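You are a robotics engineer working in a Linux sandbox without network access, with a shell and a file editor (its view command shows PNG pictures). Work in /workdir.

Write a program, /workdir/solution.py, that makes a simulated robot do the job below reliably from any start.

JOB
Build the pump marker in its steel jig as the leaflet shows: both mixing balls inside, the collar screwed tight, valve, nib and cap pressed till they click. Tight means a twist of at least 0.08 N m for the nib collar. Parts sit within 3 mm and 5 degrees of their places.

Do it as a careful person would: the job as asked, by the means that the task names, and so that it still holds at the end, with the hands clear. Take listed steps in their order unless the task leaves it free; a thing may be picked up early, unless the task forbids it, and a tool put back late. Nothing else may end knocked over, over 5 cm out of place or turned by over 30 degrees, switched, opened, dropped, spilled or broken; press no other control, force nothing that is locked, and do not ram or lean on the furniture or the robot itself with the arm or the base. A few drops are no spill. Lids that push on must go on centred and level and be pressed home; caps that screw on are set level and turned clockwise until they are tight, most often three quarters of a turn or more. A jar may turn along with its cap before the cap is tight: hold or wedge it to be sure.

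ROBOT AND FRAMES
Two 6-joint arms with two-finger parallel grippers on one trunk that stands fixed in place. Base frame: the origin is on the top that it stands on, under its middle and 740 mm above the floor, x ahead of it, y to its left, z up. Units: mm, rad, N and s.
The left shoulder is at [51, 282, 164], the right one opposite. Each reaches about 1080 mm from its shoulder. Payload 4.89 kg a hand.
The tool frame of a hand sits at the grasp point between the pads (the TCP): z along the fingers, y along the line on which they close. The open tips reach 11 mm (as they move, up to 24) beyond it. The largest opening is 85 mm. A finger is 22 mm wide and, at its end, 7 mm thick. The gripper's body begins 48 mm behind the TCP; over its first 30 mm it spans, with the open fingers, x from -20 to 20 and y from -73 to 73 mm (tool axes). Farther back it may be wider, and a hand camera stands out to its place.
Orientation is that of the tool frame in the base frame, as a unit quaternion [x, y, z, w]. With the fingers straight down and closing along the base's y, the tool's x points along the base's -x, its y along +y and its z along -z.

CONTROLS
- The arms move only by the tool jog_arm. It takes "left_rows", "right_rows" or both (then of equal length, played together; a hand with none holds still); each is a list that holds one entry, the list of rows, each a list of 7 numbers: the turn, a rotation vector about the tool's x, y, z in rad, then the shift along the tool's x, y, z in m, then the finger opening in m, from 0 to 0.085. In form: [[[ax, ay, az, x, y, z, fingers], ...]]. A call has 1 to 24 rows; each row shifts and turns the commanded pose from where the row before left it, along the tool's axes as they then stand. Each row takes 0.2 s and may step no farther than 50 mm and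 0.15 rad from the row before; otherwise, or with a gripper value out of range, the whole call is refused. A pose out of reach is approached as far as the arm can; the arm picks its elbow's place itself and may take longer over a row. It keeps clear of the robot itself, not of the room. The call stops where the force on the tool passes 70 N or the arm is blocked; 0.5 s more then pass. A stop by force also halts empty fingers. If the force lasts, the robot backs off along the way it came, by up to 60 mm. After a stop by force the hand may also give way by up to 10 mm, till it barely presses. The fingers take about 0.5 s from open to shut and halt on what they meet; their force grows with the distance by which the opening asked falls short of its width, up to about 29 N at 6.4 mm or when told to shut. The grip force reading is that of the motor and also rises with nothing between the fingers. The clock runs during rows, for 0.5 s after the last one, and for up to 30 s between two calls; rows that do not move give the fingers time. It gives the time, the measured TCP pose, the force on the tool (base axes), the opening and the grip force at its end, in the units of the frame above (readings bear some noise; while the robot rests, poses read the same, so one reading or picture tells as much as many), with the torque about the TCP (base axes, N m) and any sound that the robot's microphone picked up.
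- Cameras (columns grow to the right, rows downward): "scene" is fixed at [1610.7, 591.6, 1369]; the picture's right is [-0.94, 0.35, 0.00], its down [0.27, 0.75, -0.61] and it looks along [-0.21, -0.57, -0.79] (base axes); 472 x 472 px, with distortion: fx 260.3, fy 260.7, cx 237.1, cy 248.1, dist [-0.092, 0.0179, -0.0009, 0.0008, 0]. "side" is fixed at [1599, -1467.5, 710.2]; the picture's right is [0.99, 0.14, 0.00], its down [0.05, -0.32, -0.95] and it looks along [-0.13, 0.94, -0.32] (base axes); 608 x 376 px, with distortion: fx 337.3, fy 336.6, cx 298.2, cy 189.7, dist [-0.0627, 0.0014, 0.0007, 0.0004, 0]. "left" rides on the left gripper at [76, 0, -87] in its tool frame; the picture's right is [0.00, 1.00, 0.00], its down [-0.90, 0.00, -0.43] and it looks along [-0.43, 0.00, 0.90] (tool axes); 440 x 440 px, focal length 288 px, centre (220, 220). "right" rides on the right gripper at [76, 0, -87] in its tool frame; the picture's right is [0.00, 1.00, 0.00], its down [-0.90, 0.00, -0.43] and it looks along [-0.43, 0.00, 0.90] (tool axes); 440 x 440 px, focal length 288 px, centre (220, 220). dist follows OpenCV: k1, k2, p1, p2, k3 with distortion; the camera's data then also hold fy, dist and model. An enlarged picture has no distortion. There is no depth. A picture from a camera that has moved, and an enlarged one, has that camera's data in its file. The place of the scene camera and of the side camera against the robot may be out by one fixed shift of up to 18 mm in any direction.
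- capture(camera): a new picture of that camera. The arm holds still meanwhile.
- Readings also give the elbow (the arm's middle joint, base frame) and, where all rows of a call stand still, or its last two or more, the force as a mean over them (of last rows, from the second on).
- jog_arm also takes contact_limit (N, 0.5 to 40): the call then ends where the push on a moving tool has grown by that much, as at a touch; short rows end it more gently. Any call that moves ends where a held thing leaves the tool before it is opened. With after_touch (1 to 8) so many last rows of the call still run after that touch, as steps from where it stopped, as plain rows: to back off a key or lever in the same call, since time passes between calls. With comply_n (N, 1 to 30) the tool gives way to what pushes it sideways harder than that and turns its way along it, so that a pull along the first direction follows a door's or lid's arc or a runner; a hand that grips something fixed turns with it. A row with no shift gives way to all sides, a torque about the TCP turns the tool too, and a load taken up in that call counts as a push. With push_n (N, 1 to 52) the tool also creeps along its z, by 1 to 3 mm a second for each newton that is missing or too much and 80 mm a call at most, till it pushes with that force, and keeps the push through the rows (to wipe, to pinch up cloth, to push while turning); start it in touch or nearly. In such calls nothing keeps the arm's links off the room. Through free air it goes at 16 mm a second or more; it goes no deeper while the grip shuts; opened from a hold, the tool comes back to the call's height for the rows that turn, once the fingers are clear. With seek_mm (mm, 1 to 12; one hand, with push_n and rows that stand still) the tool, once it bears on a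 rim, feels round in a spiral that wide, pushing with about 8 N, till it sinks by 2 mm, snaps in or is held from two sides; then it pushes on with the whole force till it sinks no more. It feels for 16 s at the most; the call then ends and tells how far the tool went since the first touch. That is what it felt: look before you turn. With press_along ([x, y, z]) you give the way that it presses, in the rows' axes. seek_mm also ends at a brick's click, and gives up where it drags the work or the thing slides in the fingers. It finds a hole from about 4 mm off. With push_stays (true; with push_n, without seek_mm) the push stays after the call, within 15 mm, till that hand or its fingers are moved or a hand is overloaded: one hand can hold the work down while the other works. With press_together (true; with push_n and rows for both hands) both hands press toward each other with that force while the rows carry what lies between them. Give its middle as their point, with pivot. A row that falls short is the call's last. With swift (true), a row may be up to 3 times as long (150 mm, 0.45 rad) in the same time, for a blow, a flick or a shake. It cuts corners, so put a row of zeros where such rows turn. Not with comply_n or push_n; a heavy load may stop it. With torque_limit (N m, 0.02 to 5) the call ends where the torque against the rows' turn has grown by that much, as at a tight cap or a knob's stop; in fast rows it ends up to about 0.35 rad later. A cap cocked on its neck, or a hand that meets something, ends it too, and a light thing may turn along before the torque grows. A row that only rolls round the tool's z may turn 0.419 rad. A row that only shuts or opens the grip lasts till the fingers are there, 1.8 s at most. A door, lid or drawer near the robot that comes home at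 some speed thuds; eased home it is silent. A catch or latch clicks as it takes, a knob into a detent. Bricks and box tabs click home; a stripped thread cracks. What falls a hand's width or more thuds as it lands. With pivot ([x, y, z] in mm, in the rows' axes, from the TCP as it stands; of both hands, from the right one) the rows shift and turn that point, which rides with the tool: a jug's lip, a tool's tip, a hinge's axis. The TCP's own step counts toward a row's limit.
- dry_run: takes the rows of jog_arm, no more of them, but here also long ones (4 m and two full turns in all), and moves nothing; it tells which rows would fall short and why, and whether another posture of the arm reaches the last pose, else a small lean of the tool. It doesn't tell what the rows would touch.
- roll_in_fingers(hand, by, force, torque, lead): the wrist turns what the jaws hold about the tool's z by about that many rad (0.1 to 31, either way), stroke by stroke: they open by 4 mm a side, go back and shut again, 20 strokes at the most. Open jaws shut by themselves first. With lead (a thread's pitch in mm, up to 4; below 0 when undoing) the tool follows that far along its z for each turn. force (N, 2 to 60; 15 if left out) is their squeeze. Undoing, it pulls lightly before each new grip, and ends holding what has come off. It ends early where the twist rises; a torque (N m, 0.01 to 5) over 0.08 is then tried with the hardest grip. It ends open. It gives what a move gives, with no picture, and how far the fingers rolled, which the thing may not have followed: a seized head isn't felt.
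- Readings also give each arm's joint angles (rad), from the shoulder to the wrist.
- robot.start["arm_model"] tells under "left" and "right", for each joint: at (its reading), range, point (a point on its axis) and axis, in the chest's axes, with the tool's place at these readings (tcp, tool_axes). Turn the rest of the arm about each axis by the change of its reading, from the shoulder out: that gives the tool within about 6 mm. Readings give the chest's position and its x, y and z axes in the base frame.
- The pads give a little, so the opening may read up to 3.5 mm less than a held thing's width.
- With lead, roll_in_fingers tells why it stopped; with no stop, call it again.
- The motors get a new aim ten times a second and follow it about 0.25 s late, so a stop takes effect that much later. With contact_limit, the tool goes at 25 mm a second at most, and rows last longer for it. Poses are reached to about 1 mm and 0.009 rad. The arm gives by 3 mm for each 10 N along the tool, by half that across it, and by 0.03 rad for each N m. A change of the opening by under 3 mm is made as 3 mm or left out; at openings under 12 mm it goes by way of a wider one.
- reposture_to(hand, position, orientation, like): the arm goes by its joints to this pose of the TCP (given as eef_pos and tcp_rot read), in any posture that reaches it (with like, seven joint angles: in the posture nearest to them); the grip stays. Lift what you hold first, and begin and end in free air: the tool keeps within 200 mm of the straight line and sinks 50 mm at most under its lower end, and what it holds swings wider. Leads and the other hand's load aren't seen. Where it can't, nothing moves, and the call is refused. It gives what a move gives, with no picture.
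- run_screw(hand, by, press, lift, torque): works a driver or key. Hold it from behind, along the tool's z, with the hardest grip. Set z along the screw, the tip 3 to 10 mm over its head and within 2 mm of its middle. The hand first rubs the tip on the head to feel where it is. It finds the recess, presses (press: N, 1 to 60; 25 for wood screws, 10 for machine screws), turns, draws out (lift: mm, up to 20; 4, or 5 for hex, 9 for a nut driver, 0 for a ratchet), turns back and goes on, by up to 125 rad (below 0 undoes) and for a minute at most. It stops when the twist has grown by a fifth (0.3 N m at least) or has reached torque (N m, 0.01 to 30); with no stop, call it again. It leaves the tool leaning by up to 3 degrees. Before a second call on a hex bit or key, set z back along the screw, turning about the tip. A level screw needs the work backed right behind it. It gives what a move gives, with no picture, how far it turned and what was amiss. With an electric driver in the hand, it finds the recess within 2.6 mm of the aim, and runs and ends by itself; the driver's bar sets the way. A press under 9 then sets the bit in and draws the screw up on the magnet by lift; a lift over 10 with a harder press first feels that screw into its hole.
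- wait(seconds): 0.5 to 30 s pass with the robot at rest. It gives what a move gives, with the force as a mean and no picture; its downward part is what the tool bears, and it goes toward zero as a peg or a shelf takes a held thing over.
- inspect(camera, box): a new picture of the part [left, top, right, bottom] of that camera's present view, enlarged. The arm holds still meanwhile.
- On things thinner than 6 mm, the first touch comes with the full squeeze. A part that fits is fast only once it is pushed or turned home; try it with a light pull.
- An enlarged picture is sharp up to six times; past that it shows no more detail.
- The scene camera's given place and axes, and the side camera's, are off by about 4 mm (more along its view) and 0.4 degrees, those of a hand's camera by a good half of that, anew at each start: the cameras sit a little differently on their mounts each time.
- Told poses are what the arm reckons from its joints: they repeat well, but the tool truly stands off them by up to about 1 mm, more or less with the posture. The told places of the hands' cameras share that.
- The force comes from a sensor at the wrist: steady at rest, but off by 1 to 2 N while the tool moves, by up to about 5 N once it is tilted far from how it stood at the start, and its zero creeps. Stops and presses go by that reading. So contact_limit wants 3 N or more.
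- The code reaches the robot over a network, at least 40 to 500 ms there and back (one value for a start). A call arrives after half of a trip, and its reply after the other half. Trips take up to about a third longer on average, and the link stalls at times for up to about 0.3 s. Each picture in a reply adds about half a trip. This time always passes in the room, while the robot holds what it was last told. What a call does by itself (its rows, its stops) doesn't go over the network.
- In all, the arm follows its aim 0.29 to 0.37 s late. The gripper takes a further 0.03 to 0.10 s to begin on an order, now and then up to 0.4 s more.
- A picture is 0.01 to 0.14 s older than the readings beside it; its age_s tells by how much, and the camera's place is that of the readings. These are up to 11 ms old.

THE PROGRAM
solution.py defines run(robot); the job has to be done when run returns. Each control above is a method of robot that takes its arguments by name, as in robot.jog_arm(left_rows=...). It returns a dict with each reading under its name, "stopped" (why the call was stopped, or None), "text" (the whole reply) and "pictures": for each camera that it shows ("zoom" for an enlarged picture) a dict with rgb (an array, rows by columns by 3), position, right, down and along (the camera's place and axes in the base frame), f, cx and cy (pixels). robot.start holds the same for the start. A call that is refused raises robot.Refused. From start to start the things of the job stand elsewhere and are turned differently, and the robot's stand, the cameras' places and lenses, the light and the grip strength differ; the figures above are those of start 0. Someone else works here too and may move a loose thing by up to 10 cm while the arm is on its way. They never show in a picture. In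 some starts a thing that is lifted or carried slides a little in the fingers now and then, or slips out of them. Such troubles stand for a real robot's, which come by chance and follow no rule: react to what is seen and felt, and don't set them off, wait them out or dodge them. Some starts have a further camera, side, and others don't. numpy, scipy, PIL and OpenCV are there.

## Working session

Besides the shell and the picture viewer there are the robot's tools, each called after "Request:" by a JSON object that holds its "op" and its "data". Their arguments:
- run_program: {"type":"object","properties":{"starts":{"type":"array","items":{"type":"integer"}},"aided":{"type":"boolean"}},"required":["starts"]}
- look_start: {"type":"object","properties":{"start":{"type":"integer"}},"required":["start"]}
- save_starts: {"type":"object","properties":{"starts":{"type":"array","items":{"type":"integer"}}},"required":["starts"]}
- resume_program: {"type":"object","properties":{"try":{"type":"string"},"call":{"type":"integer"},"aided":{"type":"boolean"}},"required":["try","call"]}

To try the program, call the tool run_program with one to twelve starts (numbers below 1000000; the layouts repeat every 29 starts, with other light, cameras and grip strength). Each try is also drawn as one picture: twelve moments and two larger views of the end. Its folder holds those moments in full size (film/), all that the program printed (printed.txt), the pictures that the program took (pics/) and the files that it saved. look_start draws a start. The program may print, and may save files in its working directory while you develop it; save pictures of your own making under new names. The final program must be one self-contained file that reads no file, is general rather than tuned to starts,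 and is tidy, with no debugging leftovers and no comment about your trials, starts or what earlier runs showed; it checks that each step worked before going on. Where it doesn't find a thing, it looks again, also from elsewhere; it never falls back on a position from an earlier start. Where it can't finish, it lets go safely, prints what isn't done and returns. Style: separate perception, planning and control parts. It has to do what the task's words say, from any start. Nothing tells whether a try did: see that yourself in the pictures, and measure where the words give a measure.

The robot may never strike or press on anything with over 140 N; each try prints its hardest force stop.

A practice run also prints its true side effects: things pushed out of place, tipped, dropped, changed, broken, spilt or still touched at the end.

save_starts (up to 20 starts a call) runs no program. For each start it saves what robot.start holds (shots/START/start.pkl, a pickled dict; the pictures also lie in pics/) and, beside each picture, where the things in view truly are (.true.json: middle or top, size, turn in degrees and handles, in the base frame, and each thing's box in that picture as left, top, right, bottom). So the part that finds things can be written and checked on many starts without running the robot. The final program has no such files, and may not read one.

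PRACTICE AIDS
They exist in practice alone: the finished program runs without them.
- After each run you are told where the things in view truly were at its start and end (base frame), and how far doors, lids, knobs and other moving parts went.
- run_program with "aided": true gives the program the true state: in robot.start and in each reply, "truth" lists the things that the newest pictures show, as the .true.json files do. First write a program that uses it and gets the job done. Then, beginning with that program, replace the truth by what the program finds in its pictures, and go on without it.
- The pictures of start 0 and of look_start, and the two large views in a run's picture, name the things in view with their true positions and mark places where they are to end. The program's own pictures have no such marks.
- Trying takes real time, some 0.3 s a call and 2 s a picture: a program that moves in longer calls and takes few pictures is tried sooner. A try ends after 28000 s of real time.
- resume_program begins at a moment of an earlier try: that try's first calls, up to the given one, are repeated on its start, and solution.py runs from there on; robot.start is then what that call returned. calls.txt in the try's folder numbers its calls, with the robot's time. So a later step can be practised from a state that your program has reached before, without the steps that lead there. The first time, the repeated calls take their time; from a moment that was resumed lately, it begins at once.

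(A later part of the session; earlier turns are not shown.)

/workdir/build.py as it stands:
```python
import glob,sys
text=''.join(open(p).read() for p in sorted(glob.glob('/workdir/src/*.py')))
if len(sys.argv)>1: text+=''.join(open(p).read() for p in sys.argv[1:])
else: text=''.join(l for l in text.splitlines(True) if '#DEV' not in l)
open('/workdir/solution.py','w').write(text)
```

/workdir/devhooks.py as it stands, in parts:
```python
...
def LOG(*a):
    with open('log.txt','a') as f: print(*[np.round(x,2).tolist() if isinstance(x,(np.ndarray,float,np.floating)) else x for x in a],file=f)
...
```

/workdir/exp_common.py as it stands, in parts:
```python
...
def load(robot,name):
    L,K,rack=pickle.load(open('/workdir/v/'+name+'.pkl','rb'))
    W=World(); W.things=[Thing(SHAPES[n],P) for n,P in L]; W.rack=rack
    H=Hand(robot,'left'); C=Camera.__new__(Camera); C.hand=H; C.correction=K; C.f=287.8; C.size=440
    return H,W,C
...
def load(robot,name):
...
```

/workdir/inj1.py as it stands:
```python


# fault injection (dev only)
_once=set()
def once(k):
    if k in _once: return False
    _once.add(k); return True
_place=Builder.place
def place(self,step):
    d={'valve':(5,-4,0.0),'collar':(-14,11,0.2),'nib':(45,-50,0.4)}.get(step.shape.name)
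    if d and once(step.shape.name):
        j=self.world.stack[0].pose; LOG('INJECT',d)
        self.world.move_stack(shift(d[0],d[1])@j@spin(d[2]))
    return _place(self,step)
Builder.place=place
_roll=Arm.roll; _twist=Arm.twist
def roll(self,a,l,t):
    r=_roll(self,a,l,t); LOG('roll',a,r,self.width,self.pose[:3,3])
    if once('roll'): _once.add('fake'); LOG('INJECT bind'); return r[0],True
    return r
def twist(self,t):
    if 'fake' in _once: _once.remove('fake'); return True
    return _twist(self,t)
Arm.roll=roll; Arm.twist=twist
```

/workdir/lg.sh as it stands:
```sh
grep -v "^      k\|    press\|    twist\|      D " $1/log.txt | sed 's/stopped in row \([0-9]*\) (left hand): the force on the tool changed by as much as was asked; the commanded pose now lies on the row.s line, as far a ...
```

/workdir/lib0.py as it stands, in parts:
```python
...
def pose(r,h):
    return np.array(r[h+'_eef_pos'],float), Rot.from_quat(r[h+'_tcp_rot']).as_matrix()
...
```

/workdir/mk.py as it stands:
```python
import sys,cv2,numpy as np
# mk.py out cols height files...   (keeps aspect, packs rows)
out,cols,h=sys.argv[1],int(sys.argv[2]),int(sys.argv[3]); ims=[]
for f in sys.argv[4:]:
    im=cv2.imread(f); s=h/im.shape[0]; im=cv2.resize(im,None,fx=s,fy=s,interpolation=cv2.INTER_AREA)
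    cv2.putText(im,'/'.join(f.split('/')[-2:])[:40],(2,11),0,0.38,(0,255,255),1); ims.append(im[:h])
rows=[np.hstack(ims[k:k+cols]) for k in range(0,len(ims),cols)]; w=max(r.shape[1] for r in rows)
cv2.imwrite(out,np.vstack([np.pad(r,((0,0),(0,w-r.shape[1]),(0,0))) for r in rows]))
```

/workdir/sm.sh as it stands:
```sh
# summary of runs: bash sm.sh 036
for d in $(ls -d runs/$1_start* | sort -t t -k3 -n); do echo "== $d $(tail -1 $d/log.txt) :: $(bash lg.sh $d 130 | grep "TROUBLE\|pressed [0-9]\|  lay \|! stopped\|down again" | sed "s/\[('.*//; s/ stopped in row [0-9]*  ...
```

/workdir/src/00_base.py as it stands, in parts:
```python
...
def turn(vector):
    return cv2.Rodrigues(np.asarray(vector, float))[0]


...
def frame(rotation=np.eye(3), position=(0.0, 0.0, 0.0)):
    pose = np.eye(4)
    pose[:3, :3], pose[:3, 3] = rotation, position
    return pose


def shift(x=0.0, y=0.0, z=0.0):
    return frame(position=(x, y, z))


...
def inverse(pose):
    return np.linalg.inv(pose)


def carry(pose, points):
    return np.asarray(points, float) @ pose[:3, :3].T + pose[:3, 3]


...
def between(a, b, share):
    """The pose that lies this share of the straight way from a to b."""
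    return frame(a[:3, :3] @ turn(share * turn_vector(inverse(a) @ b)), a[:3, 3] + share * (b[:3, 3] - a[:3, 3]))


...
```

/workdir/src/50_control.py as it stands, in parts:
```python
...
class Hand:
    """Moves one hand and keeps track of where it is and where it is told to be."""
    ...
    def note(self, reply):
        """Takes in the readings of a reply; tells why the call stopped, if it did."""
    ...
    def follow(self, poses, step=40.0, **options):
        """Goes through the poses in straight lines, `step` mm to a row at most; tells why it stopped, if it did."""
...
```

Request:
{"op": "run_program", "data": {"starts": [23,28,24,25,16,17], "aided": true}}

```text
start 23: the program ran to its end; ended at 818 s after 383 calls; force stops 0; side effects: none; picture: runs/047_start23/film.png
truly, at the start (base frame, mm): steel marker jig middle [395.0, -19.0, 15.0], turned 86.0 degrees; marker barrel middle [443.0, 252.0, 58.0], turned -11.0 degrees; mixing ball middle [515.0, 370.0, 6.0], turned 26.0 degrees; mixing ball middle [601.0, 175.0, 6.0], turned -93.0 degrees; pump valve middle [355.0, 142.0, 11.0], turned -91.0 degrees; nib collar middle [460.0, 182.0, 23.0], turned -93.0 degrees; felt nib middle [483.0, 295.0, 13.0], turned 77.0 degrees; pump marker cap middle [367.0, 260.0, 24.0], turned 172.0 degrees; marker parts board middle [440.0, 185.0, 8.0], turned 90.0 degrees; pump marker leaflet middle [215.0, 7.0, 133.0], turned 89.0 degrees
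truly, at the end (base frame, mm): steel marker jig middle [395.0, -19.0, 15.0], turned 86.0 degrees; marker barrel middle [395.0, -19.0, 56.0], turned -36.0 degrees; mixing ball middle [393.0, -14.0, 16.0], turned -135.0 degrees; pump valve middle [395.0, -19.0, 104.0], turned -141.0 degrees; nib collar middle [395.0, -19.0, 114.0], turned 94.0 degrees; felt nib middle [395.0, -19.0, 137.0], turned 42.0 degrees; pump marker cap middle [395.0, -19.0, 135.0], turned 101.0 degrees; pump marker leaflet middle [215.0, 7.0, 133.0], turned 89.0 degrees; marker parts board middle [440.0, 185.0, 8.0], turned 90.0 degrees
The marker is built.

start 28: the program ran to its end; ended at 857 s after 398 calls; force stops 0; side effects: none; picture: runs/047_start28/film.png
truly, at the start (base frame, mm): steel marker jig middle [384.0, -82.0, 15.0], turned -155.0 degrees; marker barrel middle [323.0, 77.0, 34.0], turned -73.0 degrees; mixing ball middle [506.0, 285.0, 14.0], turned -19.0 degrees; pump valve middle [455.0, 103.0, 19.0], turned 58.0 degrees; nib collar middle [401.0, 201.0, 23.0], turned -137.0 degrees; felt nib middle [455.0, 142.0, 16.0], turned -125.0 degrees; pump marker cap middle [400.0, 250.0, 32.0], turned 90.0 degrees; marker parts board middle [440.0, 185.0, 8.0], turned 90.0 degrees; pump marker leaflet middle [198.0, -2.0, 133.0], turned 89.0 degrees
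truly, at the end (base frame, mm): steel marker jig middle [384.0, -82.0, 15.0], turned -155.0 degrees; marker barrel middle [384.0, -82.0, 56.0], turned 24.0 degrees; pump valve middle [384.0, -82.0, 104.0], turned 7.0 degrees; nib collar middle [384.0, -82.0, 114.0], turned 80.0 degrees; felt nib middle [384.0, -82.0, 137.0], turned 52.0 degrees; pump marker cap middle [384.0, -82.0, 135.0], turned 10.0 degrees; pump marker leaflet middle [198.0, -2.0, 133.0], turned 89.0 degrees; marker parts board middle [440.0, 185.0, 8.0], turned 90.0 degrees
The marker is built.

start 24: the program ran to its end; ended at 783 s after 406 calls; force stops 0; side effects: none; picture: runs/047_start24/film.png
truly, at the start (base frame, mm): steel marker jig middle [443.0, 1.0, 15.0], turned -152.0 degrees; marker barrel middle [371.0, 171.0, 58.0], turned 1.0 degrees; mixing ball middle [351.0, 274.0, 6.0], turned -138.0 degrees; mixing ball middle [526.0, 318.0, 6.0], turned 172.0 degrees; pump valve middle [428.0, 348.0, 11.0], turned 4.0 degrees; nib collar middle [491.0, 196.0, 23.0], turned 88.0 degrees; felt nib middle [527.0, 265.0, 8.0], turned -91.0 degrees; pump marker cap middle [404.0, 289.0, 24.0], turned 16.0 degrees; marker parts board middle [440.0, 235.0, 8.0], turned 90.0 degrees; pump marker leaflet middle [194.0, 41.0, 133.0], turned 88.0 degrees
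truly, at the end (base frame, mm): steel marker jig middle [443.0, 1.0, 15.0], turned -152.0 degrees; marker barrel middle [443.0, 1.0, 56.0], turned -32.0 degrees; mixing ball middle [440.0, -4.0, 22.0], turned -161.0 degrees; nib collar middle [443.0, 1.0, 114.0], turned 178.0 degrees; felt nib middle [443.0, 1.0, 137.0], turned 85.0 degrees; pump marker cap middle [443.0, 1.0, 135.0], turned 58.0 degrees; pump marker leaflet middle [200.0, 43.0, 133.0], turned 87.0 degrees; marker parts board middle [440.0, 235.0, 8.0], turned 90.0 degrees
The marker is built.

start 25: the program ran to its end; ended at 755 s after 324 calls; force stops 0; side effects: none; picture: runs/047_start25/film.png
truly, at the start (base frame, mm): steel marker jig middle [484.0, -115.0, 15.0], turned -151.0 degrees; marker barrel middle [473.0, -16.0, 14.0], turned -3.0 degrees; mixing ball middle [577.0, 247.0, 6.0], turned 84.0 degrees; mixing ball middle [617.0, 242.0, 6.0], turned -109.0 degrees; pump valve middle [594.0, 86.0, 19.0], turned -161.0 degrees; nib collar middle [531.0, 73.0, 23.0], turned -153.0 degrees; felt nib middle [547.0, 157.0, 16.0], turned -27.0 degrees; pump marker cap middle [513.0, 228.0, 23.0], turned -45.0 degrees; marker parts board middle [540.0, 135.0, 8.0], turned 90.0 degrees; pump marker leaflet middle [297.0, -24.0, 133.0], turned 90.0 degrees
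truly, at the end (base frame, mm): steel marker jig middle [484.0, -115.0, 15.0], turned -151.0 degrees; marker barrel middle [484.0, -115.0, 56.0], turned -92.0 degrees; mixing ball middle [481.0, -119.0, 16.0], turned 54.0 degrees; mixing ball middle [487.0, -111.0, 22.0], turned -99.0 degrees; pump valve middle [484.0, -115.0, 104.0], turned 108.0 degrees; nib collar middle [484.0, -115.0, 114.0], turned 72.0 degrees; felt nib middle [484.0, -115.0, 137.0], turned 55.0 degrees; pump marker cap middle [484.0, -115.0, 135.0], turned 58.0 degrees; pump marker leaflet middle [297.0, -24.0, 133.0], turned 90.0 degrees; marker parts board middle [540.0, 135.0, 8.0], turned 90.0 degrees
The marker is built.

start 16: the program ran to its end; ended at 1184 s after 582 calls; force stops 0; side effects: none; picture: runs/047_start16/film.png
truly, at the start (base frame, mm): steel marker jig middle [510.0, -99.0, 15.0], turned -25.0 degrees; marker barrel middle [486.0, 55.0, 58.0], turned -171.0 degrees; mixing ball middle [575.0, 155.0, 14.0], turned 43.0 degrees; mixing ball middle [536.0, 127.0, 14.0], turned -158.0 degrees; pump valve middle [616.0, 181.0, 19.0], turned -147.0 degrees; nib collar middle [621.0, 241.0, 18.0], turned 41.0 degrees; felt nib middle [570.0, 218.0, 16.0], turned -104.0 degrees; pump marker cap middle [487.0, 210.0, 23.0], turned -97.0 degrees; pump marker leaflet middle [304.0, -25.0, 133.0], turned 88.0 degrees; marker parts board middle [546.0, 122.0, 8.0], turned 88.0 degrees; first print browser page middle [287.0, 642.0, 553.0], turned to -44.0 degrees (shut -55.0, open 55.0)
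truly, at the end (base frame, mm): steel marker jig middle [510.0, -99.0, 15.0], turned -25.0 degrees; marker barrel middle [510.0, -99.0, 56.0], turned 154.0 degrees; pump valve middle [510.0, -99.0, 104.0], turned 112.0 degrees; nib collar middle [510.0, -99.0, 114.0], turned -104.0 degrees; felt nib middle [510.0, -99.0, 137.0], turned 41.0 degrees; pump marker cap middle [510.0, -99.0, 135.0], turned 81.0 degrees; pump marker leaflet middle [304.0, -25.0, 133.0], turned 88.0 degrees; marker parts board middle [546.0, 122.0, 8.0], turned 88.0 degrees
truly, parts that move: first print browser page turns from -55 (shut) to 55 (open) degrees: -44 at the start, -44 to -44 on the way, -44 at the end
The marker is built.

start 17: the program ran to its end; ended at 717 s after 392 calls; force stops 0; side effects: none; picture: runs/047_start17/film.png
truly, at the start (base frame, mm): steel marker jig middle [391.0, -99.0, 15.0], turned -129.0 degrees; marker barrel middle [528.0, 90.0, 58.0], turned 162.0 degrees; mixing ball middle [453.0, 156.0, 14.0], turned -159.0 degrees; mixing ball middle [477.0, 128.0, 14.0], turned 125.0 degrees; pump valve middle [382.0, 153.0, 19.0], turned -62.0 degrees; nib collar middle [478.0, 75.0, 23.0], turned 66.0 degrees; felt nib middle [377.0, 230.0, 16.0], turned 25.0 degrees; pump marker cap middle [425.0, 206.0, 24.0], turned 71.0 degrees; marker parts board middle [451.0, 141.0, 8.0], turned 98.0 degrees; pump marker leaflet middle [193.0, -79.0, 133.0], turned 93.0 degrees
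truly, at the end (base frame, mm): steel marker jig middle [391.0, -99.0, 15.0], turned -129.0 degrees; marker barrel middle [391.0, -99.0, 56.0], turned 109.0 degrees; mixing ball middle [386.0, -101.0, 22.0], turned 26.0 degrees; mixing ball middle [396.0, -97.0, 16.0], turned 84.0 degrees; pump valve middle [391.0, -99.0, 104.0], turned -134.0 degrees; nib collar middle [391.0, -99.0, 114.0], turned 93.0 degrees; felt nib middle [391.0, -99.0, 137.0], turned 138.0 degrees; pump marker cap middle [391.0, -99.0, 135.0], turned 89.0 degrees; pump marker leaflet middle [193.0, -79.0, 133.0], turned 93.0 degrees; marker parts board middle [451.0, 141.0, 8.0], turned 98.0 degrees
The marker is built.
```

```bash
cd /workdir; mkdir -p bak/src_047; cp src/* bak/src_047/; bash sm.sh 047 1200; grep -n "lag\|  take" runs/047_start28/log.txt | cut -c1-170; ls runs/047_start*/w* 2>/dev/null
```

```text
== runs/047_start16 END 1184.0 1340 :: lay|P92.94 snap 24.5|    ! the held thing left the tool|TROUBLE the collar slipped out of the fingers |lay|    ! the held thing left the tool|TROUBLE the collar slipped out of the fingers |    ! the held thing left the tool|TROUBLE the collar slipped out of the fingers |lay|again 104.05|P120.64 snap 17.4|P110.34 snap 14.3|
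== runs/047_start17 END 717.2 866 :: lay|P94.04 snap 16.9|again 122.58|P121.34 snap 17.8|again 112.02|P111.24 snap 14.4|
== runs/047_start23 END 818.3 967 :: lay|P93.14 snap 13.8|P120.74 snap 15.7|P110.14 snap 20.3|
== runs/047_start24 END 783.4 979 :: P93.24 snap 15.1|lay|TROUBLE the nib sits badly in the fingers |lay|again 122.2|P120.64 snap 18.6|again 112.36|P110.24 snap 30.1|
== runs/047_start25 END 755.2 899 :: P93.84 snap 15.1|P121.24 snap 18.7|P110.94 snap 23.8|
== runs/047_start28 END 856.9 978 :: P92.74 snap 14.4|lay|P120.34 snap 17.4|P109.74 snap 23.2|
7:  take barrel [321.06, 77.72, 49.51] [0.08, 0.0, -1.0] [1.0, 0.05, 0.08] 28.3 46.3 False
45:  take ball [506.12, 285.09, 34.93] [-0.0, -0.0, -1.0] [-1.0, -0.0, 0.0] 12.0 30.0 False
84:  take ball [201.2, 241.78, 24.0] [-0.61, -0.61, -0.5] [-0.35, -0.35, 0.87] 12.0 24.0 True
111:  take valve [454.96, 103.21, 48.0] [0.0, -0.0, -1.0] [-0.87, 0.5, -0.0] 14.9 32.9 False
154:  take collar [387.89, 196.97, 39.39] [-0.09, 0.25, -0.96] [-1.0, -0.04, 0.08] 22.7 29.7 False
165:  take collar [550.06, 13.66, 31.24] [-0.41, -0.04, -0.91] [0.9, 0.09, -0.42] 22.7 40.7 False
208:  take nib [464.62, 135.03, 34.94] [0.0, -0.0, -1.0] [0.82, -0.58, 0.0] 16 34 False
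244:  take cap [400.94, 250.16, 42.5] [-0.26, -0.0, -0.97] [-0.97, 0.0, 0.26] 30.8 48.8 False
262:    lag 2.01 0.0 [0.1, 0.9, 0.7]
```

```bash
cd /workdir; bash lg.sh runs/047_start16 210 | grep -v "others\|     fit\|track" | sed -n '/STEP collar/,/STEP nib/p' | cut -c1-230
```

```text
STEP collar screwed tight 368.2 438
 close collar 3 [621.27, 240.46, 17.55] -> [621.12, 240.67, 17.46] [0.33, 0.9, -0.3] 0.55 0.36
  take collar [622.9, 231.8, 38.41] [-0.34, -0.18, -0.92] [0.33, 0.9, -0.3] 31.7 49.7 False
  watch [0.12, 0.14, -0.04] 0.1 0.53
    ! stopped in row 11 (left hand): the held thing left the tool; the commanded pose is now the measured one [] [563.0, 122.6, 106.3] [2.2, -0.7, -1.0] 0.0
TROUBLE the collar slipped out of the fingers [('jig', [510.0, -99.0, 15.0], 0), ('barrel', [510.0, -99.0, 56.0], 0), ('ball', [515.0, -99.0, 16.0], 47), ('ball', [505.0, -100.0, 22.0], 49), ('valve', [510.0, -
  refit [-0.04, 0.06, 0.0] 0.45
  watch [-3.15, 1.13, -2.78] 0.08 0.52
 survey 9 [('board', [547.0, 121.0, 0.0], 0.87), ('leaflet', [401.0, -29.0, 0.0], 0.92), ('jig', [511.0, -99.0, 15.0], 0.0), ('barrel', [511.0, -99.0, 56.0], 0.52), ('valve', [511.0, -99.0, 104.0], 0.56), ('cap
 close collar 3 [523.88, 175.08, 30.51] -> [523.92, 175.7, 30.76] [-0.0, 0.0, -1.0] 0.56 0.34
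 close cap 3 [486.23, 209.95, 23.52] -> [486.74, 210.69, 22.7] [1.0, -0.07, 0.0] 0.6 0.1
  take collar [534.94, 172.72, 54.89] [-0.68, 0.18, -0.71] [-0.68, 0.18, 0.71] 31.7 49.7 False
  lay [554.28, 286.17, 29.96] [0.57, 0.0, -0.82]
    ! touch [] [554.2, 285.9, 30.7] [-0.6, 0.7, -0.3] 30.9
 close collar 3 [576.69, 285.9, 15.86] -> [576.8, 286.14, 14.06] [0.99, -0.0, -0.16] 0.54 0.36
  take collar [577.68, 286.14, 26.5] [-0.81, 0.0, -0.58] [-0.58, 0.0, 0.81] 31.7 49.7 False
  watch [-0.03, -0.06, -0.28] 0.06 0.53
    ! stopped in row 18 (left hand): the held thing left the tool; the commanded pose is now the measured one [] [579.9, 87.1, 120.5] [1.2, 0.4, -0.5] 0.0
TROUBLE the collar slipped out of the fingers [('jig', [510.0, -99.0, 15.0], 0), ('barrel', [510.0, -99.0, 56.0], 0), ('valve', [510.0, -99.0, 104.0], 0), ('collar', [546.0, 75.0, 23.0], 100), ('nib', [637.0, -
  refit [0.05, 0.18, 0.0] 0.43
  watch [-3.2, 1.05, -2.82] 0.03 0.52
 survey 9 [('board', [547.0, 121.0, 0.0], 0.86), ('leaflet', [401.0, -29.0, 0.0], 0.92), ('jig', [511.0, -99.0, 15.0], 0.0), ('barrel', [511.0, -99.0, 56.0], 0.52), ('valve', [511.0, -99.0, 104.0], 0.56), ('cap
 close collar 3 [546.53, 74.23, 23.21] -> [546.79, 75.38, 22.8] [0.92, -0.34, -0.17] 0.54 0.37
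  take collar [542.59, 71.95, 41.24] [-0.52, 0.43, -0.74] [0.77, -0.15, -0.62] 31.7 43.7 False
  watch [-0.01, -0.07, -0.27] 0.1 0.54
    ! stopped in row 15 (left hand): the held thing left the tool; the commanded pose is now the measured one [] [521.4, 6.8, 148.2] [2.5, -0.6, 1.4] 0.0
TROUBLE the collar slipped out of the fingers [('jig', [510.0, -99.0, 15.0], 0), ('barrel', [510.0, -99.0, 56.0], 0), ('valve', [510.0, -99.0, 104.0], 0), ('collar', [499.0, 72.0, 31.0], 180), ('nib', [637.0, -
  refit [-0.07, -0.0, 0.0] 0.41
  watch [-3.09, 1.13, -2.78] 0.11 0.52
 survey 9 [('board', [547.0, 121.0, 0.0], 0.86), ('leaflet', [401.0, -29.0, 0.0], 0.92), ('jig', [511.0, -99.0, 15.0], 0.0), ('barrel', [511.0, -99.0, 56.0], 0.52), ('valve', [511.0, -99.0, 104.0], 0.56), ('cap
 close collar 3 [499.14, 71.83, 30.5] -> [499.35, 72.47, 30.7] [0.0, 0.0, -1.0] 0.55 0.33
  take collar [509.17, 66.77, 54.92] [-0.61, 0.35, -0.71] [-0.61, 0.35, 0.71] 31.7 49.7 False
  lay [554.8, 286.26, 30.15] [0.57, 0.0, -0.82]
    ! touch [] [553.3, 286.5, 30.8] [-0.7, 0.5, 0.1] 31.3
 close collar 3 [575.23, 286.62, 15.78] -> [575.95, 286.89, 15.0] [0.99, -0.0, -0.17] 0.51 0.35
  take collar [576.9, 286.89, 26.46] [-0.82, 0.0, -0.58] [-0.58, 0.0, 0.82] 31.7 49.7 False
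  watch [-0.05, -0.21, -0.62] 0.03 0.53
   line [-0.4, -1.02] 155.36 [0.61, 0.98] [([510.0, -100.0, 178.0], 1, 'est', [510.5, -100.5, 177.9])]
   line [0.25, 0.63] 121.93 [-0.02, -0.05] [([511.0, -99.0, 144.0], 0, 'est', [510.9, -99.5, 144.4])]
    ! touch [] [516.3, -88.4, 128.8] [1.1, 0.8, -1.6] 31.3
   down True [0.25, 0.0, 106.08] [1.1, 0.8, -1.6] [([511.0, -99.0, 129.0], 0, 'est', [510.9, -100.1, 128.6])]
   pushed 104.36 [0.2, -0.6, -1.1]
    ! touch [] [516.4, -87.6, 126.7] [0.3, -0.1, -1.1] 31.3
   down again 104.05 [0.3, -0.1, -1.1]
  watch [-0.0, -0.1, 0.07] 0.02 0.53
   line [0.07, -0.43] 155.65 [0.54, 0.44] [([511.0, -99.0, 178.0], 0, 'est', [511.2, -100.0, 178.2])]
   line [0.74, 0.23] 121.84 [0.25, -0.25] [([511.0, -99.0, 144.0], 1, 'est', [511.4, -100.3, 144.3])]
    ! touch [] [516.1, -88.1, 127.0] [0.4, -0.1, -1.6] 31.3
   down True [0.0, -0.06, 104.23] [0.4, -0.1, -1.6] [([511.0, -99.0, 127.0], 0, 'est', [510.5, -100.3, 126.7])]
   pushed 100.57 [1.1, 0.5, -2.1]
  top collar [0.29, 0.05, 97.46] [0.16, 0.21] 0.57 [([510.0, -99.0, 120.0], 0, 'est', [510.9, -99.0, 120.0])]
   rolled 6.0 False [510.6, -99.4, 142.2] [0.5, 1.1, 1.1] [-0.15, 0.08, -0.01]
   rolled 6.0 False [509.8, -99.5, 139.8] [0.6, 0.6, 0.3] [-0.07, 0.1, -0.01]
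    ! the twist at the wrist rose to the torque asked for [] [509.8, -99.3, 139.6] [0.3, 0.6, 0.6] 34.7
   rolled 0.33 True [509.8, -99.3, 139.6] [0.3, 0.6, 0.6] [-0.08, 0.04, -0.01]
  top collar [0.18, -0.03, 91.29] [0.08, 0.24] 0.56 [([510.0, -99.0, 114.0], 0, 'est', [510.8, -99.0, 113.8])]
STEP nib pressed in 986.0 1128
```

```bash
cd /workdir; bash lg.sh runs/047_start24 260 | grep -v "others\|     fit\|track\|glints\|watch" | cut -c1-200; python3 - <<'E'
import json,glob
last=None
for f in sorted(glob.glob('/workdir/runs/047_start24/pics/*.true.json')):
    T=json.load(open(f)); T=T if isinstance(T,list) else T.get('things',T)
    for t in T:
        if 'leaflet' in t['name'] and t['centre']!=last: last=t['centre']; print(f,last)
E
```

```text
 survey 9 [('board', [439.0, 237.0, 0.0], 0.78), ('leaflet', [289.0, 41.0, 0.0], 0.92), ('jig', [442.0, 3.0, 15.0], 0.0), ('barrel', [370.0, 173.0, 58.0], 0.45), ('cap', [402.0, 292.0, 26.0], 0.68), (
 calib 6 [-1.5, 0.41, 2.42] [-1.06, -0.91, 1.6] [443.19, 1.34, 15.0] 0.61
 survey 9 [('board', [440.0, 235.0, 0.0], 0.83), ('leaflet', [291.0, 39.0, 0.0], 0.92), ('jig', [443.0, 1.0, 15.0], 0.0), ('barrel', [372.0, 172.0, 58.0], 0.44), ('cap', [404.0, 290.0, 25.0], 0.68), (
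STEP barrel in the jig 44.0 69
 close barrel 3 [371.59, 171.51, 57.51] -> [371.17, 171.51, 57.65] [-0.0, -0.0, 1.0] 0.65 0.65
  take barrel [371.13, 171.42, 93.61] [0.0, 0.0, -1.0] [-0.97, 0.25, -0.0] 28.3 46.3 False
   line [0.51, -0.03] 69.94 [0.13, 0.12] [([444.0, 1.0, 120.0], 0, 'est', [443.9, 1.3, 119.4])]
   line [1.39, -0.01] 36.37 [0.11, 0.14] [([444.0, 1.0, 86.0], 0, 'est', [444.6, 1.4, 85.9])]
   line [1.41, -0.04] 36.49 [0.11, 0.13] [([445.0, 1.0, 86.0], 0, 'est', [444.6, 1.5, 86.0])]
   line [1.14, 0.72] 36.33 [-0.47, -0.33] [([444.0, 2.0, 86.0], 1, 'est', [444.0, 1.9, 85.8])]
   line [1.18, 0.64] 36.45 [-0.47, -0.3] [([444.0, 1.0, 86.0], 1, 'est', [444.0, 1.9, 85.9])]
   line [0.68, 0.81] 36.08 [0.09, 0.16] [([444.0, 2.0, 86.0], 0, 'est', [443.8, 2.2, 85.6])]
   down False [-0.4, -0.16, 5.91] [-0.3, 0.4, 1.3] [([443.0, 1.0, 56.0], 0, 'est', [442.5, 1.2, 55.4])]
  top barrel [0.41, 0.04, 5.91] [-0.09, -0.09] 0.57 [([443.0, 1.0, 56.0], 0, 'est', [443.5, 1.3, 55.4])]
STEP first ball in the barrel 116.8 165
 close ball 3 [526.89, 316.73, 6.0] -> [526.49, 318.1, 5.86] [0.0, -0.0, 1.0] 0.64 0.64
  take ball [530.49, 318.1, 27.0] [-0.0, 0.0, -1.0] [-1.0, 0.0, 0.0] 12.0 30.0 False
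   line [0.51, 1.04] 144.32 [-0.11, 0.06] [([351.0, 274.0, 6.0], 0, 'est', [444.0, 2.2, 150.3])]
   line [0.53, 0.32] 110.62 [-0.13, -0.17] [([351.0, 274.0, 6.0], 0, 'est', [443.6, 1.7, 116.6]), ([444.0, 1.0, 117.0], 1, 'est', [443.6, 1.7, 116.6])]
   down False [0.18, 0.07, 103.91] [-0.2, 1.2, 0.7] [([351.0, 274.0, 6.0], 0, 'est', [443.3, 1.4, 109.9]), ([444.0, 1.0, 110.0], 1, 'est', [443.3, 1.4, 109.9])]
    ! None ['heard: thud'] [443.1, -3.5, 130.6] [-0.4, 0.6, 0.4] 30.0
  ball heard: thud 1
STEP second ball in the barrel 171.8 217
 close ball 3 [351.79, 272.31, 6.0] -> [351.19, 274.44, 5.86] [-0.0, 0.0, 1.0] 0.64 0.64
  take ball [350.19, 274.44, 27.0] [0.0, -0.0, -1.0] [-1.0, 0.0, -0.0] 12.0 30.0 False
   line [0.09, 0.4] 144.29 [0.16, 0.08] [([444.0, 2.0, 151.0], 1, 'est', [443.5, 1.7, 150.3])]
   line [0.64, 0.47] 110.99 [-0.29, -0.01] [([444.0, 1.0, 117.0], 1, 'est', [444.0, 1.8, 117.0])]
   down False [-0.13, -0.3, 104.24] [0.0, 0.6, 0.0] [([444.0, 1.0, 110.0], 1, 'est', [443.3, 1.0, 110.2])]
    ! None ['heard: thud'] [443.3, 1.5, 130.7] [-0.4, 0.7, -0.3] 30.0
  ball heard: thud 2
STEP valve pressed in 225.1 272
 close valve 3 [428.86, 348.08, 11.2] -> [428.8, 347.96, 10.99] [-0.0, 0.0, 1.0] 0.62 0.31
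  take valve [428.72, 348.04, 40.02] [0.0, -0.0, -1.0] [-0.97, -0.26, -0.0] 14.9 32.9 False
   line [0.71, 1.99] 145.52 [0.07, -0.09] []
   line [0.9, 0.8] 112.07 [0.15, 0.15] [([444.0, 2.0, 123.0], 0, 'est', [444.1, 2.2, 123.3])]
   line [0.75, -0.25] 111.05 [0.11, 0.08] [([444.0, 1.0, 122.0], 0, 'est', [444.0, 1.3, 122.3])]
    ! touch [] [443.0, -0.3, 142.0] [0.9, 0.2, -0.6] 14.8
   down True [0.4, -0.65, 101.95] [0.9, 0.2, -0.6] [([444.0, 1.0, 113.0], 0, 'est', [443.6, 1.0, 113.2])]
   pushed 101.46 [0.8, 0.4, 0.3]
  top valve [-0.03, 0.13, 101.12] [-0.85, -0.22] 0.6 [([443.0, 1.0, 112.0], 1, 'est', [443.0, 1.5, 112.3])]
    ! touch [] [442.7, 1.8, 147.4] [1.2, 0.9, 0.8] 0.0
    ! None ['heard: snap'] [442.9, 1.0, 140.0] [-0.4, 1.8, 13.5] 0.0
  pressed 93.24 92.8 heard: snap 15.1
STEP collar screwed tight 298.7 373
 close collar 3 [491.74, 195.74, 23.09] -> [491.45, 195.92, 23.33] [-0.99, -0.0, -0.17] 0.61 0.38
  take collar [495.86, 195.94, 42.46] [0.42, 0.0, -0.91] [-0.91, -0.0, -0.42] 31.7 49.7 False
   line [0.08, 0.56] 155.9 [0.06, 0.45] [([444.0, 2.0, 178.0], 1, 'est', [443.2, 1.8, 178.4])]
   line [0.28, 0.54] 120.8 [0.05, -0.01] [([444.0, 1.0, 143.0], 1, 'est', [443.5, 1.5, 143.3])]
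    ! touch [] [448.8, 18.6, 112.0] [3.7, 2.7, 5.0] 31.2
   down True [0.11, -0.08, 98.04] [3.7, 2.7, 5.0] [([444.0, 1.0, 120.0], 1, 'est', [443.3, 0.9, 120.5])]
  top collar [-0.45, -0.07, 97.85] [-0.03, 0.04] 0.58 [([443.0, 1.0, 120.0], 0, 'est', [442.6, 1.5, 120.4])]
   rolled 6.0 False [442.3, 0.7, 142.4] [-0.5, 1.1, 0.3] [-0.14, -0.08, -0.02]
   rolled 6.0 False [441.2, 0.7, 139.4] [0.7, 0.7, 0.3] [-0.1, 0.09, -0.01]
    ! the twist at the wrist rose to the torque asked for [] [441.5, 0.7, 139.3] [-0.5, 0.5, 0.0] 34.4
   rolled 0.31 True [441.5, 0.7, 139.3] [-0.5, 0.5, 0.0] [-0.05, -0.08, 0.0]
  top collar [-0.16, -0.05, 91.97] [-0.14, 0.12] 0.59 [([443.0, 1.0, 114.0], 0, 'est', [443.0, 1.5, 114.5])]
STEP nib pressed in 455.7 597
 close nib 3 [527.9, 265.38, 8.35] -> [527.69, 265.31, 8.06] [-0.03, -1.0, 0.0] 0.88 0.28
  take nib [533.69, 265.19, 25.65] [-0.0, -0.0, -1.0] [-1.0, 0.03, 0.0] 32.0 50.0 False
  lay [470.19, 400.02, 27.16] [0.23, 0.23, -0.95]
 close nib 3 [470.71, 399.97, 8.0] -> [471.37, 401.33, 7.98] [0.71, -0.7, 0.01] 0.74 0.32
  take nib [484.28, 388.64, 27.33] [-0.18, 0.18, -0.97] [0.69, -0.68, -0.25] 16 34 False
   line [1.34, 1.18] 177.46 [-0.56, -1.34] [([444.0, 2.0, 193.0], 2, 'est', [444.2, 1.9, 193.5])]
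TROUBLE the nib sits badly in the fingers [('jig', [443.0, 1.0, 15.0], 0), ('barrel', [443.0, 1.0, 56.0], 0), ('ball', [440.0, -3.0, 22.0], 146), ('collar', [443.0, 1.0, 114.0], 0), ('nib', [444.0, 2.
  lay [458.34, 387.82, 27.59] [0.16, 0.16, -0.97]
    ! touch [] [458.9, 387.0, 27.5] [0.5, 1.0, 0.5] 13.2
    lag 2.58 0.01 [0.5, 1.1, 0.1]
  refit [0.15, 0.29, 0.0] 0.57
 close nib 3 [471.1, 399.28, 7.98] -> [472.09, 400.26, 8.0] [-0.71, -0.7, -0.0] 0.88 0.36
  take nib [459.05, 387.47, 28.13] [0.19, 0.18, -0.97] [-0.69, -0.68, -0.26] 16 34 False
   line [1.98, 0.59] 176.79 [-0.37, 0.25] [([445.0, 2.0, 193.0], 0, 'est', [444.9, 1.9, 192.8])]
   line [1.63, 0.38] 141.32 [-0.54, -0.3] [([445.0, 2.0, 158.0], 0, 'est', [444.5, 1.6, 157.3])]
   line [0.48, 0.29] 141.54 [0.06, 0.11] [([444.0, 2.0, 158.0], 0, 'est', [443.3, 2.0, 157.5])]
    ! touch [] [449.1, 21.1, 167.7] [3.9, 3.3, 2.6] 13.2
   down True [0.3, -0.18, 134.81] [3.9, 3.3, 2.6] [([444.0, 2.0, 150.0], 0, 'est', [443.2, 1.5, 150.8])]
   pushed 131.83 [3.2, 3.1, 2.4]
    ! touch [] [448.5, 21.0, 155.2] [3.6, 2.4, 4.6] 13.2
   down again 122.2 [3.6, 2.4, 4.6]
  top nib [-0.2, -0.09, 122.08] [-0.16, -0.19] 0.87 [([443.0, 1.0, 138.0], 0, 'est', [442.7, 1.4, 138.1])]
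    ! touch [] [442.4, 1.9, 177.9] [0.6, 2.0, 1.9] 0.0
    ! None ['heard: snap'] [443.0, 0.8, 176.4] [0.0, 2.6, 14.8] 0.0
  pressed 120.64 120.8 heard: snap 18.6
STEP cap pressed on 679.1 834
 close cap 3 [404.04, 290.1, 24.83] -> [403.89, 289.97, 23.34] [0.28, -0.96, -0.0] 0.64 0.07
  take cap [406.26, 281.85, 34.84] [-0.2, 0.68, -0.71] [0.2, -0.68, -0.71] 30.8 48.8 False
   line [0.08, 1.53] 193.39 [0.08, -0.38] [([443.0, 3.0, 217.0], 0, 'est', [443.3, 3.1, 217.4])]
   line [0.99, 1.67] 157.25 [0.12, 0.15] [([444.0, 3.0, 182.0], 0, 'est', [444.4, 2.9, 181.3])]
   line [0.99, 0.39] 158.08 [0.12, 0.11] [([444.0, 2.0, 182.0], 0, 'est', [444.3, 2.0, 182.1])]
   line [1.03, 0.48] 157.95 [0.13, 0.12] [([444.0, 2.0, 182.0], 0, 'est', [444.3, 2.0, 181.9])]
   line [1.2, 0.64] 157.86 [-0.36, 0.18] [([444.0, 2.0, 182.0], 1, 'est', [444.2, 2.1, 181.9])]
   line [1.14, 0.53] 157.94 [-0.36, 0.18] [([444.0, 2.0, 182.0], 1, 'est', [444.2, 2.1, 181.9])]
    ! touch [] [444.1, 12.7, 166.6] [0.9, 1.7, 1.3] 30.8
   down True [0.39, -0.4, 135.74] [0.9, 1.7, 1.3] [([444.0, 2.0, 159.0], 0, 'est', [443.7, 1.2, 159.7])]
   pushed 132.74 [0.7, 2.3, -0.1]
    ! touch [] [444.3, 14.3, 143.3] [1.0, 1.4, 2.7] 30.8
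   down again 112.36 [1.0, 1.4, 2.7]
  top cap [-0.33, -0.33, 112.22] [-0.05, -0.06] 0.73 [([443.0, 1.0, 136.0], 0, 'est', [442.8, 0.9, 136.2])]
    ! touch [] [442.7, 1.1, 183.8] [0.2, 1.3, 1.0] 0.0
    ! None ['heard: snap'] [444.1, 0.3, 181.9] [-1.5, 3.1, 27.9] 0.0
  pressed 110.24 110.5 heard: snap 30.1
END 783.4 979
```

```bash
cd /workdir; awk '$2>365 && $2<425' runs/047_start16/calls.txt | tr '\n' ';'; grep -n "k0" runs/047_start16/log.txt | sed -n 1,200p | awk 'NR>0' | tail -n +30 | head -5; ls runs/047_start16/k0[2-5]*jpg | tr '\n' ' '; for r in 036 037 038 047; do for d in runs/${r}_start*; do bash lg.sh $d 200 | grep "take collar\|collar slipped\|top collar" | sed "s/\[('.*//" | awk -v d=$d '{ if ($1=="take") {printf "%s%s w%s z(%s %s %s) ", (n++?"":d" "), "", $12,$6,$7,$8} else if ($1=="TROUBLE") printf "SLIP | "; } END {print ""}'; done; done
```

```text
200 365.4 s jog_arm;201 366.3 s jog_arm;202 368.2 s jog_arm;203 370.2 s jog_arm;204 374.3 s jog_arm;205 374.4 s inspect;206 378.3 s jog_arm;207 378.4 s inspect;208 384.1 s jog_arm;209 385.5 s jog_arm;210 385.6 s inspect;211 391.1 s jog_arm;212 393.5 s jog_arm;213 393.6 s inspect;214 397.1 s jog_arm;215 397.2 s inspect;216 399.2 s jog_arm;217 399.4 s inspect;218 401.0 s jog_arm;219 402.6 s jog_arm;220 402.7 s inspect;221 405.8 s jog_arm;222 407.1 s jog_arm;223 410.2 s jog_arm;224 413.9 s jog_arm;225 415.9 s jog_arm;226 421.7 s jog_arm;227 424.7 s jog_arm;228 424.8 s inspect;104:      k030
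106:      k031
111:      k032
116:      k033
124:      k034
runs/047_start16/k020_close_ball.jpg runs/047_start16/k021_track_ball.jpg runs/047_start16/k022_track_ball.jpg runs/047_start16/k023_track_ball.jpg runs/047_start16/k024_measure_ball.jpg runs/047_start16/k025_measure_ball.jpg runs/047_start16/k026_bore.jpg runs/047_start16/k027_bore.jpg runs/047_start16/k028_close_valve.jpg runs/047_start16/k029_track_valve.jpg runs/047_start16/k030_track_valve.jpg runs/047_start16/k031_track_valve.jpg runs/047_start16/k032_measure_valve.jpg runs/047_start16/k033_measure_valve.jpg runs/047_start16/k034_measure_valve.jpg runs/047_start16/k035_close_collar.jpg runs/047_start16/k036_track_collar.jpg runs/047_start16/k037_track_collar.jpg runs/047_start16/k038_track_collar.jpg runs/047_start16/k039_measure_collar.jpg runs/047_start16/k040_close_collar.jpg runs/047_start16/k041_close_cap.jpg runs/047_start16/k042_track_collar.jpg runs/047_start16/k043_track_collar.jpg runs/047_start16/k044_track_collar.jpg runs/047_start16/k045_close_collar.jpg runs/047_start16/k046_track_collar.jpg runs/047_start16/k047_track_collar.jpg runs/047_start16/k048_track_collar.jpg runs/047_start16/k049_measure_collar.jpg runs/047_start16/k050_close_collar.jpg runs/047_start16/k051_track_collar.jpg runs/047_start16/k052_track_collar.jpg runs/047_start16/k053_track_collar.jpg runs/047_start16/k054_measure_collar.jpg runs/047_start16/k055_close_collar.jpg runs/047_start16/k056_track_collar.jpg runs/047_start16/k057_track_collar.jpg runs/047_start16/k058_track_collar.jpg runs/047_start16/k059_close_collar.jpg runs/036_start0  w31.7 z([-0.81, -0.09, -0.58]) SLIP |  w31.7 z([-0.81, 0.03, -0.58]) 
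runs/036_start1  w31.7 z([-0.39, 0.51, -0.77]) 
runs/036_start2  w22.7 z([0.38, 0.16, -0.91]) 
runs/036_start3  w31.7 z([0.2, 0.36, -0.91]) 
runs/036_start4  w31.7 z([-0.33, -0.35, -0.88]) 
runs/036_start5  w31.7 z([0.64, -0.06, -0.77]) 
runs/037_start10  w22.7 z([0.24, -0.41, -0.88]) 
runs/037_start11  w31.7 z([0.37, 0.52, -0.77]) 
runs/037_start12  w31.7 z([-0.17, 0.61, -0.77]) 
runs/037_start13  w22.7 z([0.35, -0.21, -0.91]) 
runs/037_start14  w31.7 z([0.41, 0.09, -0.91]) 
runs/037_start15  w22.7 z([0.31, 0.28, -0.91]) 
runs/037_start16  w31.7 z([-0.34, -0.18, -0.92]) 
runs/037_start17  w31.7 z([-0.23, -0.6, -0.77]) 
runs/037_start6  w31.7 z([-0.36, 0.52, -0.77]) 
runs/037_start7  w31.7 z([0.53, 0.09, -0.84]) 
runs/037_start8  w31.7 z([-0.57, -0.28, -0.77]) 
runs/037_start9  w31.7 z([0.58, -0.22, -0.78])  w22.7 z([-0.0, 0.01, -1.0]) 
runs/038_start18  w31.7 z([0.0, 0.48, -0.88]) 
runs/038_start19  w31.7 z([-0.0, 0.41, -0.91]) 
runs/038_start20  w31.7 z([-0.22, 0.6, -0.77]) SLIP |  w22.7 z([-0.12, 0.4, -0.91]) 
runs/038_start21  w31.7 z([0.27, 0.32, -0.91]) 
runs/038_start22  w31.7 z([-0.6, -0.16, -0.78])  w22.7 z([0.0, 0.0, -1.0]) 
runs/038_start23  w31.7 z([0.02, 0.63, -0.77]) 
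runs/038_start24  w31.7 z([0.42, 0.0, -0.91]) 

runs/038_start26  w31.7 z([0.4, -0.03, -0.91]) SLIP |  w31.7 z([0.42, -0.03, -0.9]) SLIP |  w31.7 z([-0.63, 0.02, -0.77]) 
runs/038_start27  w31.7 z([-0.05, -0.0, -1.0]) SLIP |  w31.7 z([0.4, -0.5, -0.77]) SLIP |  w22.7 z([-0.0, 0.01, -1.0]) 

runs/047_start16  w31.7 z([-0.34, -0.18, -0.92]) SLIP |  w31.7 z([-0.68, 0.18, -0.71])  w31.7 z([-0.81, 0.0, -0.58]) SLIP |  w31.7 z([-0.52, 0.43, -0.74]) SLIP |  w31.7 z([-0.61, 0.35, -0.71])  w31.7 z([-0.82, 0.0, -0.58]) 
runs/047_start17  w31.7 z([-0.23, -0.58, -0.78]) 
runs/047_start23  w31.7 z([0.02, 0.64, -0.77]) 
runs/047_start24  w31.7 z([0.42, 0.0, -0.91]) 
runs/047_start25  w31.7 z([-0.1, 0.62, -0.78]) 
runs/047_start28  w22.7 z([-0.09, 0.25, -0.96])  w22.7 z([-0.41, -0.04, -0.91]) 
```

```bash
cd /workdir; cat > solution.py <<'E'
def run(robot):
    print(robot.start.get('left_eef_pos'), robot.start.get('left_grip_width'), robot.start.get('stopped'))
    r=robot.wait(seconds=1); print(r['left_grip_width'], r['left_grasp_force'])
    robot.capture(camera='left')
E
python3 mk.py v/a.png 3 440 runs/047_start16/k038_track_collar.jpg runs/047_start16/k048_track_collar.jpg runs/047_start16/k053_track_collar.jpg
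```

```text
(no output)
```

Request:
{"op": "resume_program", "data": {"try": "047_start16", "call": 221, "aided": true}}

```text
start 16: the program ran to its end; ended at 408 s after 2 calls; force stops 0; side effects: none; picture: runs/048_start16/film.png
truly, at the start (base frame, mm): steel marker jig middle [510.0, -99.0, 15.0], turned -25.0 degrees; marker barrel middle [486.0, 55.0, 58.0], turned -171.0 degrees; mixing ball middle [575.0, 155.0, 14.0], turned 43.0 degrees; mixing ball middle [536.0, 127.0, 14.0], turned -158.0 degrees; pump valve middle [616.0, 181.0, 19.0], turned -147.0 degrees; nib collar middle [621.0, 241.0, 18.0], turned 41.0 degrees; felt nib middle [570.0, 218.0, 16.0], turned -104.0 degrees; pump marker cap middle [487.0, 210.0, 23.0], turned -97.0 degrees; pump marker leaflet middle [304.0, -25.0, 133.0], turned 88.0 degrees; marker parts board middle [546.0, 122.0, 8.0], turned 88.0 degrees; first print browser page middle [287.0, 642.0, 553.0], turned to -44.0 degrees (shut -55.0, open 55.0)
truly, at the end (base frame, mm): steel marker jig middle [510.0, -99.0, 15.0], turned -25.0 degrees; marker barrel middle [510.0, -99.0, 56.0], turned 155.0 degrees; pump valve middle [510.0, -99.0, 104.0], turned 114.0 degrees; nib collar middle [523.0, 176.0, 31.0], turned 89.0 degrees; felt nib middle [637.0, -44.0, 8.0], turned 90.0 degrees; pump marker cap middle [486.0, 211.0, 23.0], turned -94.0 degrees; marker parts board middle [546.0, 122.0, 8.0], turned 88.0 degrees; pump marker leaflet middle [304.0, -25.0, 133.0], turned 88.0 degrees
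truly, parts that move: first print browser page turns from -55 (shut) to 55 (open) degrees: -44 at the start, -44 to -44 on the way, -44 at the end
[563.5, 122.6, 106.2] 0.0 stopped in row 11 (left hand): the held thing left the tool; the commanded pose is now the measured one
0.0 37.5
```

View /workdir/v/a.png

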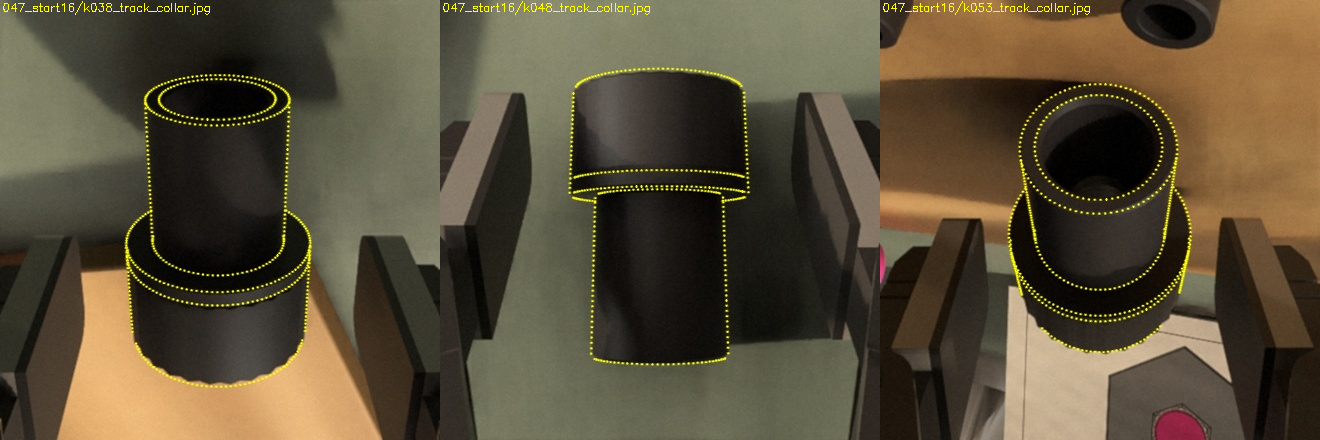

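```bash
cd /workdir; cat exp_common.py | head -50; cat > exp11.py <<'E'


def run(robot):
    h=Hand(robot,'left'); h.opening=0
    robot.capture(camera='left')
    def log(tag):
        r=h.reply; c=[t for t in r.get('truth',[]) if 'collar' in t['name']]
        LOG(tag,r['time'],h.pose[:3,3],h.width,r['left_grasp_force'],[(carry(inverse(h.pose),t['centre']).round(1).tolist(),t['tilt']) for t in c])
    for k in range(4):
        h.note(robot.wait(seconds=5)); log('wait')
    goal=frame(h.pose[:3,:3],(520,0,150))
    a=h.aim
    for k in range(1,9):
        h.follow([between(a,goal,k/8)]); log('move')
    for k in range(4):
        h.follow([h.aim@frame(turn([0,0.25,0]))]); log('turn')
    for k in range(3):
        h.follow([shift(0,200*(-1)**k,0)@h.aim]); log('fast')
E
python3 build.py devhooks.py exp11.py
```

```text
exec(open('/workdir/devlib.py').read())
def go(H,W,goal,load=None):
    route=plan_route(W,H.aim,goal,H.opening,load)
    if route is None: LOG('no route',goal[:3,3]); route=[goal]
    s=H.follow(route)
    if s: LOG('stopped',s)
def truth(robot):
    T={}
    for t in robot.start['truth']+robot.capture(camera='scene')['truth']:
        if shape_of(t) is not None: T[(t['name'],tuple(np.round(np.array(t['centre'])/8)))]=t
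    return list(T.values())
def calibrate(H,W,C,jig):
    views=[]
    for yaw in (0,math.pi/2,-math.pi/2):
        for slant in (0.0,0.5):
            go(H,W,viewpoint(jig.position,240,yaw,slant)); views.append(C.view_of(jig.position,65))
    sights=[Sight(v,JIG) for v in views]; T0=jig.pose
    def place(x):
        K=nudged(np.eye(4),x[:6]); T=T0@shift(x[6],x[7],0)@spin(x[8])
        return [inverse(v.told@K)@T for v in views]
    x,sh=fit_edges(sights,place,[3,3,3,.01,.01,.01,2,2,.05],[3,2,1.5,1,.7,.5,.3,.2,.2],samples=150)
    C.correction=nudged(np.eye(4),x[:6]); jig.pose=T0@shift(x[6],x[7],0)@spin(x[8])
    LOG('calib',x[:3],x[3:6]*1000,x[6:],np.array(sh))
def locate(H,W,C,th,tilt=None):
    views=[]
    for yaw,slant in ((0,0.),(0.8,0.5),(-0.8,.5)):
        go(H,W,viewpoint(th.position,250 if th.shape is not BARREL else 280,yaw,slant)); views.append(C.view_of(th.position,th.shape.reach+12))
    best=None; sights=[Sight(v,th.shape) for v in views]
    for T0 in ([frame(tipped(tilt,az),th.position) for az in np.arange(12)*math.pi/6] if tilt else [th.pose]):
        x,sh=fit_edges(sights,lambda x:[inverse(v.pose)@nudged(T0,x) for v in views],[2,2,2,.2,.2,.1] if tilt else [2,2,2,.01,.01,.1],[2,1.5,1,.6,.4,.2,.2],samples=40)
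        if best is None or np.mean(sh)>best[0]: best=(np.mean(sh),nudged(T0,x))
    LOG(th.shape.name,th.position,'->',best[1][:3,3],best[1][:3,2],best[0])
    th.pose=best[1]
def world_from(T):
    W=World()
    for t in T:
        S=shape_of(t); yaw=math.radians(t['yaw'])
        if S is BOARD: P=shift(*t['centre'][:2])@spin(yaw-math.pi/2)
        elif S is LEAFLET: P=shift(*t['centre'][:2])@spin(yaw-math.pi/2)@shift(95)
        else: P=frame(turn(UP*yaw),t['centre'])
        th=Thing(S,P); th.tilt=math.radians(t['tilt']) if t['tilt']>5 else None; W.things.append(th)
    W.rack=W.one(BOARD).position+W.RACK_FROM_BOARD
    return W
def save(W,C,name):
    pickle.dump(([(t.shape.name,t.pose) for t in W.things],C.correction,W.rack),open('/workdir/v/'+name+'.pkl','wb'))
def load(robot,name):
    L,K,rack=pickle.load(open('/workdir/v/'+name+'.pkl','rb'))
    W=World(); W.things=[Thing(SHAPES[n],P) for n,P in L]; W.rack=rack
    H=Hand(robot,'left'); C=Camera.__new__(Camera); C.hand=H; C.correction=K; C.f=287.8; C.size=440
```

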